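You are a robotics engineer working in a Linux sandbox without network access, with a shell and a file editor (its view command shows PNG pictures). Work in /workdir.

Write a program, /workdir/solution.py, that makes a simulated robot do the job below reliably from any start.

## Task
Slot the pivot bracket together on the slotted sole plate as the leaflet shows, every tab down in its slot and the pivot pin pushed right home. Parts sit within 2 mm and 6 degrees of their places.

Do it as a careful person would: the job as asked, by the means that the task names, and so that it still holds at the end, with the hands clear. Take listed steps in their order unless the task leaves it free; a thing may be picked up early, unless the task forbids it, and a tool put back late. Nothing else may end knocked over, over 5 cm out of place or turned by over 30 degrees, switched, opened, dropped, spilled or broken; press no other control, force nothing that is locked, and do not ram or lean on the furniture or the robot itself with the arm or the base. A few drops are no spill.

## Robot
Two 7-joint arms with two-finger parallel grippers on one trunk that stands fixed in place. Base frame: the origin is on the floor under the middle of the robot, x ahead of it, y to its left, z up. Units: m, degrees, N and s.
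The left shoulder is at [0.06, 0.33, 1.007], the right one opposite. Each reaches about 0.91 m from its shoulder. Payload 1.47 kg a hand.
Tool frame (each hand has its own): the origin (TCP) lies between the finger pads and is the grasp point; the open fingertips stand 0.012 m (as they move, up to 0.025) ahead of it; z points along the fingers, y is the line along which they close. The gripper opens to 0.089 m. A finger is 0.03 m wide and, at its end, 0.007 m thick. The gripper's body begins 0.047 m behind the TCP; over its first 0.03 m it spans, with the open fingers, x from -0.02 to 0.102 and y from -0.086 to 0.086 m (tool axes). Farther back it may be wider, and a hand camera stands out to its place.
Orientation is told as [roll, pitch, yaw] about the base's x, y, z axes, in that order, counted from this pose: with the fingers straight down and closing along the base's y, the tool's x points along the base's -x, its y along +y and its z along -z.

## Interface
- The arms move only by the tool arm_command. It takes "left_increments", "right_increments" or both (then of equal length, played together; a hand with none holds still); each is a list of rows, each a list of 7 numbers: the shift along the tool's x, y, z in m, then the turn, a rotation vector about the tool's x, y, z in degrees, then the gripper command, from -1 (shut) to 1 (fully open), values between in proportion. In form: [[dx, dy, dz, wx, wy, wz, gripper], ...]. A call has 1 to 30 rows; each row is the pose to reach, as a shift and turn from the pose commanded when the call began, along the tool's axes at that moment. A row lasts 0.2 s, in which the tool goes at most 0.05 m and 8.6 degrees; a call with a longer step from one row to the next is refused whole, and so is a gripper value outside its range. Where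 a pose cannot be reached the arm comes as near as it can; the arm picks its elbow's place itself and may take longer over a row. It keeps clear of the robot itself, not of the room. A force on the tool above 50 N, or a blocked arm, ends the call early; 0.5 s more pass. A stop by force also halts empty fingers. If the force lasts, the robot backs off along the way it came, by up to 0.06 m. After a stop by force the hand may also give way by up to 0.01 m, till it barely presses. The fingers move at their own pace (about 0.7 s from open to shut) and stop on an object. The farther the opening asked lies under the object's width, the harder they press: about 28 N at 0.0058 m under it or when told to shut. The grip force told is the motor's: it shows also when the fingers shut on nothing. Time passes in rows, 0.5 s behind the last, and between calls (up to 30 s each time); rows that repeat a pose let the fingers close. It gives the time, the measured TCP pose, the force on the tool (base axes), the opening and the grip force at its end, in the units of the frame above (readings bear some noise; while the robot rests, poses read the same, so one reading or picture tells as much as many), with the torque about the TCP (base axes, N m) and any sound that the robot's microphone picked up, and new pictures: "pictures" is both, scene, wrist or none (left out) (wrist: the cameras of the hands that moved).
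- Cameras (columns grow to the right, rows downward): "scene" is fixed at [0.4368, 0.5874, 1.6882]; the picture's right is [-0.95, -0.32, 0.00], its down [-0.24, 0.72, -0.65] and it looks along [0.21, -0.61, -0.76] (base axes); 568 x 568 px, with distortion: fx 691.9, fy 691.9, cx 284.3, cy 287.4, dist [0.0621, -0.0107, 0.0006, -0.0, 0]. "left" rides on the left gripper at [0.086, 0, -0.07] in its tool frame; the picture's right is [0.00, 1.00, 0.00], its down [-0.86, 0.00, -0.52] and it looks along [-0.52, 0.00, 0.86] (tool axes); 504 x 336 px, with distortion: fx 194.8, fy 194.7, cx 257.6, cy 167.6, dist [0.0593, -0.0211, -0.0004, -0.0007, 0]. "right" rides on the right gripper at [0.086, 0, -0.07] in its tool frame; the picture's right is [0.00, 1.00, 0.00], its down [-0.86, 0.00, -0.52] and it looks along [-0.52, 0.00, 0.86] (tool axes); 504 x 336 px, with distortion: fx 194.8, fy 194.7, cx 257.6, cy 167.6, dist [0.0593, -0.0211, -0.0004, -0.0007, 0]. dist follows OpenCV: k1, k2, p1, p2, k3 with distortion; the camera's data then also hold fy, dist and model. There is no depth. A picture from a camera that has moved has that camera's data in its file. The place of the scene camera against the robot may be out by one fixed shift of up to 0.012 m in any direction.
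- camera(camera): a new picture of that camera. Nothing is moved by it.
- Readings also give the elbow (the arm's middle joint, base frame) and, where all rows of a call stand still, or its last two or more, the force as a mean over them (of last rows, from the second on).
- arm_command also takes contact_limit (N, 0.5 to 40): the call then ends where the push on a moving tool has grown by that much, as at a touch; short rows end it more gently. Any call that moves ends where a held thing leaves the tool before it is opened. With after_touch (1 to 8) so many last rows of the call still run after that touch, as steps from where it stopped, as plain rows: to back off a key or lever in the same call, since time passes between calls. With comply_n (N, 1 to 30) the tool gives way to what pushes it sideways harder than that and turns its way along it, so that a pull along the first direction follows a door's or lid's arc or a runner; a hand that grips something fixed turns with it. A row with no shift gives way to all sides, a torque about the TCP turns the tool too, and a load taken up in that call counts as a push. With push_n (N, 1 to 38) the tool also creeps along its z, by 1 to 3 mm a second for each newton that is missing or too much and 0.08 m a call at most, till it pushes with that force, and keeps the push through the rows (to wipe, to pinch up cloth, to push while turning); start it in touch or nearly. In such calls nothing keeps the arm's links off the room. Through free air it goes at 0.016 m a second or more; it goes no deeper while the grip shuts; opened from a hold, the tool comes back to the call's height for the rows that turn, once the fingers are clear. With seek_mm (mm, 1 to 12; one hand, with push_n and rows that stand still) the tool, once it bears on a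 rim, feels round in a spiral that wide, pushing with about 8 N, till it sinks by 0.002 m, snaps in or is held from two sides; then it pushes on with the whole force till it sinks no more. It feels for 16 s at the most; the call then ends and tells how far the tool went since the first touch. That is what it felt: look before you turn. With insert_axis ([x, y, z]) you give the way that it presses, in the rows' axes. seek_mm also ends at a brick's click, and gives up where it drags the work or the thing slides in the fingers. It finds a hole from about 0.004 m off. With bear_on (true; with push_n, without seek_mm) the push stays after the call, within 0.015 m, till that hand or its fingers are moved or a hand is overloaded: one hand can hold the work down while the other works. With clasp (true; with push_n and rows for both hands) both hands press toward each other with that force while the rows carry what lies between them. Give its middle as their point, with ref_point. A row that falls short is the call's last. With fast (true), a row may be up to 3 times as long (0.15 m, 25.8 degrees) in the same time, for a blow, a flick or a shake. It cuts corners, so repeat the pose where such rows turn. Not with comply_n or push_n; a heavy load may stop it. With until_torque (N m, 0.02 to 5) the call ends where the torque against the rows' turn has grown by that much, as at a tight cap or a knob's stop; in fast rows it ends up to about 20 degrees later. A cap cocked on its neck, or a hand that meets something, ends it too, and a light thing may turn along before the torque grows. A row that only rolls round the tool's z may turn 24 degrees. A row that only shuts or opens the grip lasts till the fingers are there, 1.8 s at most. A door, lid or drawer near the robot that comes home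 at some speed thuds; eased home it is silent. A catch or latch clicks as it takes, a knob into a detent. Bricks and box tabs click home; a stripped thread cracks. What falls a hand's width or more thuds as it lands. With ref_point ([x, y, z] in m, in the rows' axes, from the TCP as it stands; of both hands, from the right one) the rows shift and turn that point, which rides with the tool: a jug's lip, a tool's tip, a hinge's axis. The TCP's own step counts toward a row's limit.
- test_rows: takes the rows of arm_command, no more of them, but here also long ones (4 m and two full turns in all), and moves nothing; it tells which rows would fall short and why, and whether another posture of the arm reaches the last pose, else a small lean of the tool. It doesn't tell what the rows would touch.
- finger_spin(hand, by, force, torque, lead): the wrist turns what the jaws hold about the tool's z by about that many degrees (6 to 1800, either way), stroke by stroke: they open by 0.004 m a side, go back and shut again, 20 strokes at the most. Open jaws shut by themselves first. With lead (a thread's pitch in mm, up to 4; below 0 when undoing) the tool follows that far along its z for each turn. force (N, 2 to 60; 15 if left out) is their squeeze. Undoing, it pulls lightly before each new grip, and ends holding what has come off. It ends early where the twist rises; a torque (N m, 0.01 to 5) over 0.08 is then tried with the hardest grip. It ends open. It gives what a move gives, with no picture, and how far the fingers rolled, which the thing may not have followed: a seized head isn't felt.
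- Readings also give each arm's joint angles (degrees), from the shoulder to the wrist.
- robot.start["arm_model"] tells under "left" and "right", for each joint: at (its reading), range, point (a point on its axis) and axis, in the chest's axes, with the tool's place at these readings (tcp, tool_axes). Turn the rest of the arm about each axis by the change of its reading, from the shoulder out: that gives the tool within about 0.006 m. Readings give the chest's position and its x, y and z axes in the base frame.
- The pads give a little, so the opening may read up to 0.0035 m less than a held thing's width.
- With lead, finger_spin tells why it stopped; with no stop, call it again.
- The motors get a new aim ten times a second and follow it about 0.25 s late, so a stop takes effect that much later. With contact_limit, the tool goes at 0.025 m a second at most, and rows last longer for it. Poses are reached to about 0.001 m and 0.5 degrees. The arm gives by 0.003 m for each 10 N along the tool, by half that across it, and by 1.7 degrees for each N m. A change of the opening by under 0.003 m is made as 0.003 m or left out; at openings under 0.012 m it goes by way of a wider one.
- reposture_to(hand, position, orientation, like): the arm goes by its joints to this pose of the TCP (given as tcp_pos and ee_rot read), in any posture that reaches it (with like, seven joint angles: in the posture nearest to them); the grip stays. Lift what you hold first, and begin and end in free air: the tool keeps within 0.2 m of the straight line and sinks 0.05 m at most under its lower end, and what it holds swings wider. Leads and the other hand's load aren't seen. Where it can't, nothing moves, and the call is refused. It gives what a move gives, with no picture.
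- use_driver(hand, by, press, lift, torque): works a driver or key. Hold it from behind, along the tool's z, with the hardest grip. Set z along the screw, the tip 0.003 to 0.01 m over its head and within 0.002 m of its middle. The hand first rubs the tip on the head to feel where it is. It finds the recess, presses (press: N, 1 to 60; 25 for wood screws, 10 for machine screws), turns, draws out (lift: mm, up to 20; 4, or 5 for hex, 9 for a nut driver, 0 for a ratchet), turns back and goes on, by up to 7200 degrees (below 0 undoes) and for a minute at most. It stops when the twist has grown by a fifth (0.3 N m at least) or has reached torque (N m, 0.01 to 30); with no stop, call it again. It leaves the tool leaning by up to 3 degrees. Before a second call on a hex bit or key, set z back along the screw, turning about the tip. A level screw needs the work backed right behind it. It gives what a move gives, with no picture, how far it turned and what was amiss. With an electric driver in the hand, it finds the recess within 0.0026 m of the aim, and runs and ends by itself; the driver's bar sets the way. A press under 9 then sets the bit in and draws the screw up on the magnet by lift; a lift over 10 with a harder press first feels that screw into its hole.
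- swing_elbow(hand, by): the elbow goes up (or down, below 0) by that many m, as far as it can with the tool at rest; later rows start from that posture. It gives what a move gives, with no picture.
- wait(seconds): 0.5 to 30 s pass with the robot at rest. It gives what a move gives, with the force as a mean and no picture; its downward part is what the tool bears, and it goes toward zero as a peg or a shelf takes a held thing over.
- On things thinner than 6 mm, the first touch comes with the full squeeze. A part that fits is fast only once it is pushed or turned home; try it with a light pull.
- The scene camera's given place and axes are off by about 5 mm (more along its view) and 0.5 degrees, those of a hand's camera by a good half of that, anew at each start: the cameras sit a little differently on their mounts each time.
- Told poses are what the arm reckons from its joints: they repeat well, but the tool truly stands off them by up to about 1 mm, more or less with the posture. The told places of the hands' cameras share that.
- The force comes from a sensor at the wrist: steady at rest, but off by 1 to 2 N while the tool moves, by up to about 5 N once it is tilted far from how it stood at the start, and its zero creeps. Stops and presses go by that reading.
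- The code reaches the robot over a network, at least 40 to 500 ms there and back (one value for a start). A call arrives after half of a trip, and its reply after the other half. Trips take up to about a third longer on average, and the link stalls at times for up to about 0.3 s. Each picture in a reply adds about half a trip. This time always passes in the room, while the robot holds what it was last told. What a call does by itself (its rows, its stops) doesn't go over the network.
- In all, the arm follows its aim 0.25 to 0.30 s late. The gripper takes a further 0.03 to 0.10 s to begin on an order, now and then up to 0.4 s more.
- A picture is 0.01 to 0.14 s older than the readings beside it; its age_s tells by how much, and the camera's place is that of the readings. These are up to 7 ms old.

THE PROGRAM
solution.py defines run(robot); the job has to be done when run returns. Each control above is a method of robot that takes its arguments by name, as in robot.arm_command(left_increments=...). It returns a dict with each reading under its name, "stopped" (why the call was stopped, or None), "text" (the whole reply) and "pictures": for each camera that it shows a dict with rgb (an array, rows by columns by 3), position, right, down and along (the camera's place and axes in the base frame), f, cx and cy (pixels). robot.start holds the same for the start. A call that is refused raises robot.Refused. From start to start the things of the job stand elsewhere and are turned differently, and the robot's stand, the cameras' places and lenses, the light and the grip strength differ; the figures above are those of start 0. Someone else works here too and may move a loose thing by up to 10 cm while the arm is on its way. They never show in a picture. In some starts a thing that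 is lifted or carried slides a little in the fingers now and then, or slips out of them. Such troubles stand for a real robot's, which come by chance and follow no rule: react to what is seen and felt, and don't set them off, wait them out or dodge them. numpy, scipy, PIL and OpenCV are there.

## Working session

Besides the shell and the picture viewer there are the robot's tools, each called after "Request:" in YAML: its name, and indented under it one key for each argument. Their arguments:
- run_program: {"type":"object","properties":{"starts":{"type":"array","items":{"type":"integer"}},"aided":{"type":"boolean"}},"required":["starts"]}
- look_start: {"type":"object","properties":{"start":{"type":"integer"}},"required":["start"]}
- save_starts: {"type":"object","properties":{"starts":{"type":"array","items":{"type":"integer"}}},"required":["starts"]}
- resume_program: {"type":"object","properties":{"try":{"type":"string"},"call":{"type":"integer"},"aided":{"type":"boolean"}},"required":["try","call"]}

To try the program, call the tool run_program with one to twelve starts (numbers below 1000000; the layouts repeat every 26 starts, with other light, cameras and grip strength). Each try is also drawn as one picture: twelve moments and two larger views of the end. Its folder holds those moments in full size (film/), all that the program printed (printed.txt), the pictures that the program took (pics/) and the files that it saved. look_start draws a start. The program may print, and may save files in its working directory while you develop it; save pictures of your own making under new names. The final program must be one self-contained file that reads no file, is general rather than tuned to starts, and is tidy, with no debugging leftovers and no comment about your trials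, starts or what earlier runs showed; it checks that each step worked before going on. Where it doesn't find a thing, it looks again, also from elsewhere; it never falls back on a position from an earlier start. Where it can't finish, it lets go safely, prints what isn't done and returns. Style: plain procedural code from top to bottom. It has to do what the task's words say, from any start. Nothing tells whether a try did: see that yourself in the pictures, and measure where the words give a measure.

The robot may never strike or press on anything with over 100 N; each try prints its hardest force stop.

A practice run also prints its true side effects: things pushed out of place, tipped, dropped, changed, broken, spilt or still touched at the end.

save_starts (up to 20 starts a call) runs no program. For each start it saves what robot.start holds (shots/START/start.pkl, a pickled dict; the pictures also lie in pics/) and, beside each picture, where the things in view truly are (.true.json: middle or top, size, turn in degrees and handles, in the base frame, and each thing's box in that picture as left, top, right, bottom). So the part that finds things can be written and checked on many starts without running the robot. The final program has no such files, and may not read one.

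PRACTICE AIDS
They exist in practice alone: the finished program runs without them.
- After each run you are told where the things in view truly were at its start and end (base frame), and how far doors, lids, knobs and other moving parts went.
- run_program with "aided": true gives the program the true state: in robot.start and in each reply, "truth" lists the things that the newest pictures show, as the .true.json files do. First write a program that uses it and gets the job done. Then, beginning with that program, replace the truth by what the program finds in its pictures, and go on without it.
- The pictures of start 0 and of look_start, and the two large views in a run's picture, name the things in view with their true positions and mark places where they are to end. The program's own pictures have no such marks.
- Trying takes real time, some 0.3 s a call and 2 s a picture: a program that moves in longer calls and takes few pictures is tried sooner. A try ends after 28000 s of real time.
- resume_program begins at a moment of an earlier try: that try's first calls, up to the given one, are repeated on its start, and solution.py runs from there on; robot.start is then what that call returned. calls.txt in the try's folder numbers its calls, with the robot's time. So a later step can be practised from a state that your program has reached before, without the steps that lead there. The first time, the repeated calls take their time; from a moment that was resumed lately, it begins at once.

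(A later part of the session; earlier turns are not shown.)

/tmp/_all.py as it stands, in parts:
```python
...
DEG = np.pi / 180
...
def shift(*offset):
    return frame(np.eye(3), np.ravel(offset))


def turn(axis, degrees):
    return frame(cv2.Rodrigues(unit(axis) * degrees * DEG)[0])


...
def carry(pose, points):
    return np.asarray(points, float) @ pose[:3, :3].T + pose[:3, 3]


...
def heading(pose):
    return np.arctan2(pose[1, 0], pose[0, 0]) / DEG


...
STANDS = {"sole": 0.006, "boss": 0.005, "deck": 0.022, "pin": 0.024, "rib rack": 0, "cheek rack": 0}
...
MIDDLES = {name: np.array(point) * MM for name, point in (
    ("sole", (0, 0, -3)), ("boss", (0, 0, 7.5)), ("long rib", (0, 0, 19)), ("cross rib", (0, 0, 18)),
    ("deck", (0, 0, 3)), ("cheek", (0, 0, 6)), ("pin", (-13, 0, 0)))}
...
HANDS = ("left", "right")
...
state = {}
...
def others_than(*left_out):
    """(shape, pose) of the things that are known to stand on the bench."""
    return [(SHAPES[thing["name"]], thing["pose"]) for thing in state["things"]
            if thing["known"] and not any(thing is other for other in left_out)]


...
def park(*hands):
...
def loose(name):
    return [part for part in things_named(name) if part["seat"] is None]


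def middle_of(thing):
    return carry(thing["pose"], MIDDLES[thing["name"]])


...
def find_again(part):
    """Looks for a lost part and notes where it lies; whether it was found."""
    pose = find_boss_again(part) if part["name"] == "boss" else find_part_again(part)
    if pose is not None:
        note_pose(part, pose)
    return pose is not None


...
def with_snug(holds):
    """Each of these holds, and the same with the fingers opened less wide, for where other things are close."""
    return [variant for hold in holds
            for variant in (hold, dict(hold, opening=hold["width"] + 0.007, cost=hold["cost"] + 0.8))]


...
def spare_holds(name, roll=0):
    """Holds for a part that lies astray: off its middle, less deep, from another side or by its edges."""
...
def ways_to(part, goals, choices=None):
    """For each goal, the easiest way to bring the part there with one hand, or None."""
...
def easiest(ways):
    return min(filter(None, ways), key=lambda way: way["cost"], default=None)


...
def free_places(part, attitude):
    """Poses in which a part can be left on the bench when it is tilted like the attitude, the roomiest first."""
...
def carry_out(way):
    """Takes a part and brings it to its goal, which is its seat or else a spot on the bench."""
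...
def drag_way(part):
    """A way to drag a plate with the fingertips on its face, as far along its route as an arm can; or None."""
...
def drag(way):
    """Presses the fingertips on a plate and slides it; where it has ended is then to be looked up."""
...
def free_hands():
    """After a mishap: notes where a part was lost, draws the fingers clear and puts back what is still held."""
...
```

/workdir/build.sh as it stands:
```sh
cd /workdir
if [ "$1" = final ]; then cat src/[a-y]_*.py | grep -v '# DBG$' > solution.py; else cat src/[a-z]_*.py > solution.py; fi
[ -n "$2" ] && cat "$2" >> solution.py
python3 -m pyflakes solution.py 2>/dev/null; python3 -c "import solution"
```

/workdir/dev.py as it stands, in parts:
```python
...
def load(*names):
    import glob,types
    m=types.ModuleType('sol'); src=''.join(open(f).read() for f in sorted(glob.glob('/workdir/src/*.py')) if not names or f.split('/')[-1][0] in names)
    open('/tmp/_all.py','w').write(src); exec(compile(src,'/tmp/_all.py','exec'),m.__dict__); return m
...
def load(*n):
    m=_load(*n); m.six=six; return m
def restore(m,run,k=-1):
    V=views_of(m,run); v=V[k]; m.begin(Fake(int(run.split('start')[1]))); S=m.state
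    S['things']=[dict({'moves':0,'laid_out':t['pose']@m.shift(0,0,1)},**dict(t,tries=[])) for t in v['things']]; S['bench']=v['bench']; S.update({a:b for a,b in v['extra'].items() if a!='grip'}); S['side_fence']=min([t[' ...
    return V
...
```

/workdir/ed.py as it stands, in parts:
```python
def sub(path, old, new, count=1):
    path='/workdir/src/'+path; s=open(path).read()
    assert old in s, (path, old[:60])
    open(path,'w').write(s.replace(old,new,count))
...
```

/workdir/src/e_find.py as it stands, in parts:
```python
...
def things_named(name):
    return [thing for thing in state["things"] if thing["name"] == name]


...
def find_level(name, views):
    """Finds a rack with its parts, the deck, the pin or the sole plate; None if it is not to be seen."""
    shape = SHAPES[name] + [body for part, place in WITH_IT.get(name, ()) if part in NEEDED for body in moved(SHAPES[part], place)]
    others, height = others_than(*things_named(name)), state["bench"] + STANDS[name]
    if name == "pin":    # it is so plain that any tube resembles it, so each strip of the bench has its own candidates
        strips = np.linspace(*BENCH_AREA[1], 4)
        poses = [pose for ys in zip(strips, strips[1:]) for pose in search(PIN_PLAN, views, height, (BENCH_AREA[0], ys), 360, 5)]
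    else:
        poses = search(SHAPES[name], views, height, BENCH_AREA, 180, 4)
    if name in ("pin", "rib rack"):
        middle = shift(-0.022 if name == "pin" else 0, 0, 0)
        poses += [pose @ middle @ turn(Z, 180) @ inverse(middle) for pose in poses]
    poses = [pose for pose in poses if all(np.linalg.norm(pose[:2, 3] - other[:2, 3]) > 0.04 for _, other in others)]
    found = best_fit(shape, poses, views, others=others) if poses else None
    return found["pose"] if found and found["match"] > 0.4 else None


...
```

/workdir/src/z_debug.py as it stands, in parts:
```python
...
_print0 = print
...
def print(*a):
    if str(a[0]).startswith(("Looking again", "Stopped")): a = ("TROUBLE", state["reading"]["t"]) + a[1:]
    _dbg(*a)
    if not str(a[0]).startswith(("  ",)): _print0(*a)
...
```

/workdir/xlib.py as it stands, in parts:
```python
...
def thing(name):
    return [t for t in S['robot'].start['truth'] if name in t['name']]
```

```bash
cd /workdir && cat mkres.py cont.py; ls runs | tail -28 | tr '\n' ' '; for r in runs/054* runs/055*; do echo $r; head -3 $r/calls.txt | cut -c1-150; grep -v '^      ' $r/log.txt | cut -c1-170 | head -14; done
```

```text
"""usage: mkres.py RUN LOOK snippet.py  -> solution.py that restores the state of that look and runs snippet's run2()"""
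import sys,pickle,base64,os,numpy as np
run,k=sys.argv[1],int(sys.argv[2])
V=[]
with open(f'/workdir/runs/{run}/views.pkl','rb') as f:
    while True:
        try: V.append(pickle.load(f))
        except EOFError: break
v=V[k]; mount={}
for w in V[:k+1]: mount[w['hand']]=np.linalg.inv(w['tool'])@w['pose']
for w in V[16:]: mount[w['hand']]=np.linalg.inv(w['tool'])@w['pose']
n=int(run.split('start')[1])
st=pickle.load(open(f'/workdir/shots/{n%26}/start.pkl','rb'))
S=dict(things=v['things'],bench=v['bench'],mount=mount,held=v['held'],arm_model=st['arm_model'],opening=v.get('opening'),extra=v.get('extra',{}))
os.system('sh /workdir/build.sh')
open('/workdir/solution.py','a').write('''
import base64
_S=_pk.loads(base64.b64decode(%r))
def run(robot):
    robot.start.setdefault("arm_model", _S["arm_model"]); robot.start.setdefault("chest position", [0,0,1.007])
    for h in HANDS:
        if h+"_tcp_pos" not in robot.start: robot.start.update(robot.wait(seconds=0.5))
    begin(robot)
    state.update(things=[dict({"moves": 0, "laid_out": t["pose"] @ shift(0, 0, 1)}, **dict(t, tries=[])) for t in _S["things"]], bench=_S["bench"], mount=_S["mount"], **_S["extra"])
    state["side_fence"] = things_named("cheek rack")[0]["pose"][1, 3] - 0.23
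    for h in HANDS: state["opening"][h] = _S["opening"][h] if _S["opening"] else finger_gap(h)
    for h,(n,q) in _S["held"].items():
        c=[t for t in things_named(n) if t["seat"] is None]
        state["held"][h]=(next((t for t in c if t.get("in hand")), c[0]),q); state["opening"][h]=0
    run2()
'''%base64.b64encode(pickle.dumps(S))+open(sys.argv[3]).read())
t=v['t']; best=None
for line in open(f'/workdir/runs/{run}/calls.txt'):
    p=line.split()
    if 'camera' in line and p and p[0].rstrip(':.').isdigit():
        print(line.strip()[:90]) if any(abs(float(x)-t)<2.5 for x in __import__('re').findall(r'\d+\.\d+',line)[:1]) else None
def run2():
    global drag_route, DRAG_GAP
    park(*HANDS)
    s0 = send
    def send2(paths, **o):
        if "push_n" in o:
            o["push_n"] = N[0]; h = list(paths)[0]; paths = {h: paths[h][:1] * 3 + paths[h] + paths[h][-1:] * 2}
        return s0(paths, **o)
    globals()["send"] = send2
    N = [20]; w0 = globals()["easiest"]
    part = loose("long rib")[0]; find_again(part)
    yaw_of = lambda p: np.arctan2(p[1, 0], p[0, 0]) / DEG
    for n, lean, gap, dx, dy, yaw in ((20, 15, .024, 0.03, 0, 0), (20, 40, .024, -0.03, 0, 0), (20, 40, .024, 0, -0.03, 0), (20, 40, .024, 0, 0.03, 0), (20, 15, .075, 0, 0, -30), (20, 40, .075, 0, 0, 30), (12, 28, .024, 0.025, 0, 0)):
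        a = part["pose"]; c = middle_of(part); N[0] = n; DRAG_GAP = gap
        drag_route = lambda part: [shift(c + s * np.array([dx, dy, 0])) @ turn(Z, yaw * s) @ shift(-c) @ a for s in np.linspace(0, 1, 4)]
        globals()["easiest"] = lambda ways: w0(w for w in ways if abs(180 - tilt_of(w["touch"][0]) - lean) < 2 and (gap < .03 or abs(w["touch"][0][:3, 1] @ a[:3, 0]) > .99))
        way = drag_way(part)
        if not way: _print0("no way", n, lean, gap); continue
        try: drag(way)
        except RuntimeError as e: _print0("ERR", e); free_hands()
        find_again(part)
        _print0(n, lean, gap, "asked", dx, dy, yaw, len(way["touch"]), "got", np.round(middle_of(part) - c, 3), round((yaw_of(part["pose"]) - yaw_of(a) + 90) % 180 - 90))
    park(*HANDS)
051_start225 052_start219 053_start314 053_start315 053_start316 053_start317 053_start318 053_start319 053_start320 053_start321 053_start322 053_start323 053_start324 053_start325 054_start203 055_start203 056_start315 056_start316 056_start317 056_start320 057_start226 057_start227 057_start228 057_start229 057_start230 057_start231 057_start232 057_start233 runs/054_start203
1 3.6 s reposture_to
2 7.5 s reposture_to
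3 9.6 s arm_command
   == cheek right [ 0.764 -0.333  0.796] lean 0 w 0.005 cost 2.6 to [ 0.71  -0.176  0.788]
   part fit cheek 0.73 131 [-0.78  0.62  0.05  0.   -0.   -0.32]
   carry heights [4, -9] goal -11 via [ 0.715 -0.281]
   by joints right 200.4 [ -9.  21.   8. 100.  40.  54. -38.] [-0.002 -0.002  0.001] [ 0.53  1.11 -0.13  0.18 -0.14 -0.15] None
  part seen cheek [ 0.71 -0.18] 6 3305 [0.79, 0.79, 0.79, 0.79, 0.79, 0.79, 0.79, 0.79] (1178, array([ 0.715, -0.221,  0.759]), 90)
   == drag cheek right 2 [ 0.715 -0.221  0.759] lean 28 cost 7.3 to [ 0.725 -0.221  0.759] [7.93 6.1  0.1  0.   0.   0.  ]
   by joints right 268.8 [ -9.  50.   5.  49.  25.  89. -17.] [ 0.  0. -0.] [-0.64 -1.   -0.5  -0.2   0.02 -0.16] None
  part seen cheek [ 0.73 -0.22] 6 3731 [0.75, 0.75, 0.75, 0.75, 0.75, 0.75, 0.75, 0.75] (1066, array([ 0.717, -0.22 ,  0.758]), 90)
cheek [ 0.715 -0.221  0.759] asked 0.03 0 0 2 lean 28 got [ 0.002  0.001 -0.001] 1 3
no way cheek [ 0.717 -0.22   0.758] 90
   == drag cheek right 3 [ 0.717 -0.22   0.758] lean 28 cost 4.3 to [ 0.717 -0.22   0.758] [  1.7    1.16   0.36  11.28 -16.52  -0.06]
   by joints right 329.6 [ -9.  47.   4.  54.  26.  87. -18.] [-0.001  0.001 -0.   ] [-0.38 -0.55 -0.18 -0.2  -0.11 -0.19] None
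  part seen cheek [ 0.72 -0.22] 6 4057 [0.8, 0.8, 0.8, 0.8, 0.8, 0.8, 0.8, 0.8] (816, array([ 0.714, -0.215,  0.743]), 90)
cheek [ 0.717 -0.22   0.758] asked 0 0.0 -30 3 lean 28 got [-0.004  0.005 -0.014] 1 33
runs/055_start203
1 3.6 s reposture_to
2 7.5 s reposture_to
3 9.6 s arm_command
  part seen long rib [0.54 0.14] 6 3675 [0.78, 0.78, 0.78, 0.78, 0.78, 0.78, 0.78, 0.78] (1673, array([0.548, 0.14 , 0.743]), 91)
   == drag long rib left 4 [0.548 0.14  0.743] lean 15 cost 1.9 to [0.578 0.14  0.743] [10.99 -0.39 27.91  0.    0.    0.  ]
  part seen long rib [0.58 0.14] 6 4611 [0.78, 0.78, 0.78, 0.78, 0.78, 0.78, 0.78, 0.78] (1468, array([0.564, 0.139, 0.743]), 90)
   == drag long rib left 4 [0.564 0.139 0.743] lean 40 cost 1.4 to [0.534 0.139 0.743] [ 10.71  -0.12 -28.02   0.     0.     0.  ]
  part seen long rib [0.53 0.14] 6 3775 [0.78, 0.78, 0.78, 0.78, 0.78, 0.78, 0.78, 0.78] (1705, array([0.538, 0.134, 0.743]), 91)
   == drag long rib right 4 [0.538 0.134 0.743] lean 40 cost 1.2 to [0.538 0.104 0.743] [-28.47  -0.02  -9.47   0.     0.     0.  ]
  part seen long rib [0.54 0.1 ] 6 3656 [0.79, 0.79, 0.79, 0.79, 0.79, 0.79, 0.79, 0.79] (1724, array([0.541, 0.105, 0.743]), 90)
   == drag long rib right 4 [0.541 0.105 0.743] lean 40 cost 1.2 to [0.541 0.135 0.743] [28.56  0.03  9.19  0.    0.    0.  ]
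  part seen long rib [0.54 0.13] 6 3655 [0.77, 0.77, 0.77, 0.77, 0.77, 0.77, 0.77, 0.77] (1665, array([0.544, 0.135, 0.743]), 90)
   == drag long rib left 3 [0.544 0.135 0.743] lean 15 cost 4.0 to [0.544 0.135 0.743] [  6.5    0.01   1.15  -0.01 -20.     0.15]
  part seen long rib [0.54 0.13] 6 3806 [0.79, 0.79, 0.79, 0.79, 0.79, 0.79, 0.79, 0.79] (1667, array([0.543, 0.135, 0.743]), 90)
   == drag long rib left 4 [0.543 0.135 0.743] lean 40 cost 2.9 to [0.543 0.135 0.743] [  9.5   -0.02   2.55  -0.   -30.    -0.17]
  part seen long rib [0.54 0.14] 6 3616 [0.79, 0.79, 0.79, 0.79, 0.79, 0.79, 0.79, 0.79] (1680, array([0.547, 0.138, 0.743]), 91)
   == drag long rib left 4 [0.547 0.138 0.743] lean 28 cost 1.7 to [0.572 0.138 0.743] [ 9.15 -0.3  23.26  0.    0.    0.  ]
```

```bash
cd /workdir && export OMP_NUM_THREADS=1 && python3 - <<'E'
from ed import *
sub('e_find.py','''    others, height = others_than(*things_named(name)), state["bench"] + STANDS[name]
''','''    others = others_than(*(thing for thing in state["things"] if thing["name"] == name or thing["seat"] is not None))
    height = state["bench"] + STANDS[name]
''')
E
cat > q.py <<'E'
from dev import *
m=load(*'abcdefghy')
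V=restore(m,'057_start226',-1)
print(len(V),[ (t['name'],t['known'],np.round(t['pose'][:2,3],3)) for t in m.state['things'] if t['name'] in('sole','boss')])
k=[i for i,v in enumerate(V) if 361<v['t']<533]; print(k)
P=m.find_level('sole',[V[i] for i in k[-24:-16]]); print(None if P is None else (np.round(P[:3,3],3),m.heading(P)))
E
python3 q.py; grep -n -m3 -B3 -A3 'TROUBLE' runs/049_start203/log.txt | cut -c1-140 | head -12; grep -n 'look #\|part seen' runs/049_start203/log.txt | grep -B1 -m1 'part seen'; grep -n -m3 -B2 -A1 camera runs/055_start203/calls.txt | head -0; python3 - <<'E'
import re
L=[l for l in open('/workdir/runs/055_start203/log.txt')][:3]; print([l[:80] for l in L])
E
```

```text
342 [('sole', True, array([ 0.65, -0.02])), ('boss', True, array([ 0.7 , -0.11])), ('boss', True, array([ 0.59, -0.11])), ('boss', True, array([0.7 , 0.07])), ('boss', True, array([0.59, 0.08]))]
[36, 37, 38, 39, 40, 41, 42, 43, 44, 45, 46, 47, 48, 49, 50, 51, 52, 53, 54, 55, 56, 57, 58, 59, 60, 61, 62, 63, 64, 65, 66, 67, 68, 69, 70, 71]
(array([ 0.71, -0.08,  0.75]), np.float64(75.93639858002483))
177-       271.4 r n7 [ 0.793 -0.114  0.793] e[-0.6 -0.3  0.4] a0.3 F[0.1, 0.2, -0.7] T[-0.01, 0.0, -0.01] w24.1 q7 24 el-0.25 s0.612 q6 40 
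178-       272.2 r n1 [ 0.793 -0.114  0.799] e[0.4 0.3 0.6] a0.4 F[0.0, 0.0, 0.0] T[0.02, 0.01, 0.0] w22.3 q7 24 el-0.25 s0.612 q6 40 pred 4
179-      LOST 272.8 stopped in row 1 (right hand): the held thing left the tool; the commanded pose is now the measured one None [('boss', 
180:TROUBLE 272.8 a part slipped out of the fingers
181-       274.3 r n4 [ 0.79  -0.112  0.845] e[-0.5  0.2 -0.4] a0.2 F[0.0, 0.3, -0.1] T[-0.02, -0.02, -0.02] w0.0 q7 23 el-0.25 s0.611 q6 44
182-       276.5 r n4 [ 0.79  -0.112  0.95 ] e[ 0.5 -0.5  1.3] a0.1 F[0.1, 0.1, 0.1] T[-0.01, 0.02, 0.0] w0.0 q7 20 el-0.25 s0.627 q6 59 pre
183-       284.9 l n16 [ 0.586 -0.005  0.871] e[-1.5  0.8 -0.4] a0.1 F[-0.7, 0.2, 0.5] T[-0.02, -0.08, 0.01] w88.7 q7 7 el0.26 s0.473 q6 27 
--
606-   carry heights [0, 36] goal 23 via [ 0.617 -0.095]
607-       784.4 r n5 [ 0.764 -0.332  0.873] e[ 0.3  0.1 -0.2] a0.0 F[-0.3, -0.3, -1.2] T[0.07, -0.04, 0.01] w4.9 q7 88 el-0.32 s0.638 q6 78
608-      LOST 790.5 stopped in row 28 (right hand): the held thing left the tool; the commanded pose is now the measured one None [('cheek'
609:TROUBLE 790.5 a part slipped out of the fingers
625:      look #84 right
626:  part seen cheek [ 0.62 -0.1 ] 6 3446 [0.8, 0.8, 0.8, 0.8, 0.8, 0.79, 0.79, 0.79] (1076, array([ 0.564, -0.144,  0.747]), 93)
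['       598.6 l n10 [0.549 0.207 0.866] e[-0.3 -0.7 -0. ] a0.3 F[-0.7, 1.5, -0.5]', '      look #0 left\n', '       602.0 l n13 [0.503 0.088 0.866] e[0.4 0.5 0.8] a0.1 F[0.6, -0.2, 0.7] T[-']
```

```bash
cd /workdir && export OMP_NUM_THREADS=1 && cat > cont.py <<'E'
def run2():
    global drag_route
    park(*HANDS)
    part = [p for p in loose("long rib") if not p["known"]][0]; find_again(part)
    yaw_of = lambda p: np.arctan2(p[1, 0], p[0, 0]) / DEG
    for dx, dy, yaw in ((0.036, 0, 0), (0, -0.036, 0), (0, 0.036, 24), (-0.024, 0, -24)):
        a = part["pose"]; c = middle_of(part)
        drag_route = lambda part: [shift(c + s * np.array([dx, dy, 0])) @ turn(Z, yaw * s) @ shift(-c) @ a for s in np.linspace(0, 1, 4)]
        way = drag_way(part)
        if not way: _print0("no way"); continue
        try: drag(way)
        except RuntimeError as e: _print0("ERR", e); free_hands()
        find_again(part)
        _print0("asked", dx, dy, yaw, len(way["tools"]), "got", np.round(middle_of(part) - c, 3), round((yaw_of(part["pose"]) - yaw_of(a) + 90) % 180 - 90))
    for roll in (12, -24):
        askew = with_snug(spare_holds("long rib", roll))
        way = easiest(ways_to(part, free_places(part, part["pose"])[:18], askew))
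        _print0("askew", roll, way and (round(way["cost"], 1), way["hold"]["width"], np.round(carry(way["goal"], MIDDLES["long rib"]), 3)))
        try: way and carry_out(way)
        except RuntimeError as e: _print0("ERR", e); free_hands()
        find_again(part); _print0("now", np.round(middle_of(part), 3))
    park(*HANDS)
E
python3 mkres.py 055_start203 5 cont.py
```

```text
278 623.9 s camera
```

Request:
resume_program:
  try: "055_start203"
  call: 278

```text
start 203: the program ran to its end; ended at 1301 s after 244 calls; force stops 0; side effects: none; picture: runs/058_start203/film.png
truly, at the start (base frame, m): slotted sole plate middle [0.654, -0.064, 0.743], turned 10.0 degrees; long rib middle [0.71, 0.195, 0.771], turned -90.0 degrees; sloped cross rib middle [0.61, 0.195, 0.769], turned -90.0 degrees; round-topped cheek plate middle [0.765, -0.247, 0.799], turned -90.0 degrees; long rib middle [0.76, 0.195, 0.771], turned -90.0 degrees; sloped cross rib middle [0.66, 0.195, 0.769], turned -90.0 degrees; round-topped cheek plate middle [0.765, -0.333, 0.799], turned -90.0 degrees; narrow deck plate middle [0.67, -0.29, 0.765], turned -90.0 degrees; threaded weld boss middle [0.839, -0.216, 0.75], turned 10.0 degrees; threaded weld boss middle [0.697, 0.083, 0.75], turned -176.0 degrees; threaded weld boss middle [0.832, -0.074, 0.75], turned 35.0 degrees; threaded weld boss middle [0.604, 0.077, 0.75], turned -3.0 degrees; pivot pin middle [0.584, -0.29, 0.764], turned 0.0 degrees; orange star knob middle [0.57, 0.585, 0.754], turned 0.0 degrees; blue stop pin middle [0.587, 0.516, 0.768], turned -90.0 degrees; red spacer block middle [0.575, 0.684, 0.75], turned -90.0 degrees
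truly, at the end (base frame, m): slotted sole plate middle [0.637, -0.037, 0.743], turned 10.0 degrees; long rib middle [0.552, 0.125, 0.742], turned -60.0 degrees; sloped cross rib middle [0.61, 0.195, 0.769], turned -90.0 degrees; round-topped cheek plate middle [0.765, -0.247, 0.799], turned -90.0 degrees; long rib middle [0.76, 0.195, 0.771], turned -90.0 degrees; sloped cross rib middle [0.66, 0.195, 0.769], turned -90.0 degrees; round-topped cheek plate middle [0.714, -0.212, 0.742], turned 2.0 degrees; narrow deck plate middle [0.666, -0.29, 0.765], turned -84.0 degrees; threaded weld boss middle [0.839, -0.216, 0.75], turned 10.0 degrees; threaded weld boss middle [0.697, 0.083, 0.75], turned -176.0 degrees; threaded weld boss middle [0.832, -0.074, 0.75], turned 35.0 degrees; threaded weld boss middle [0.64, 0.076, 0.75], turned -2.0 degrees; pivot pin middle [0.584, -0.29, 0.764], turned 0.0 degrees; blue stop pin middle [0.587, 0.404, 0.768], turned -90.0 degrees; blue stop pin middle [0.587, 0.46, 0.768], turned -90.0 degrees; blue stop pin middle [0.643, 0.404, 0.768], turned -90.0 degrees
asked 0.036 0 0 4 got [ 0.015 -0.001  0.   ] -1
asked 0 -0.036 0 4 got [ 0.003 -0.036 -0.   ] 0
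asked 0 0.036 24 4 got [ 0.005  0.021 -0.   ] 7
asked -0.024 0 -24 4 got [-0.015 -0.002  0.   ] -8
askew 12 None
now [0.699 0.148 0.757]
askew -24 None
now [0.55  0.124 0.743]
```

```bash
cd /workdir && sh build.sh && cp -r src src_v58
```

```text
(no output)
```

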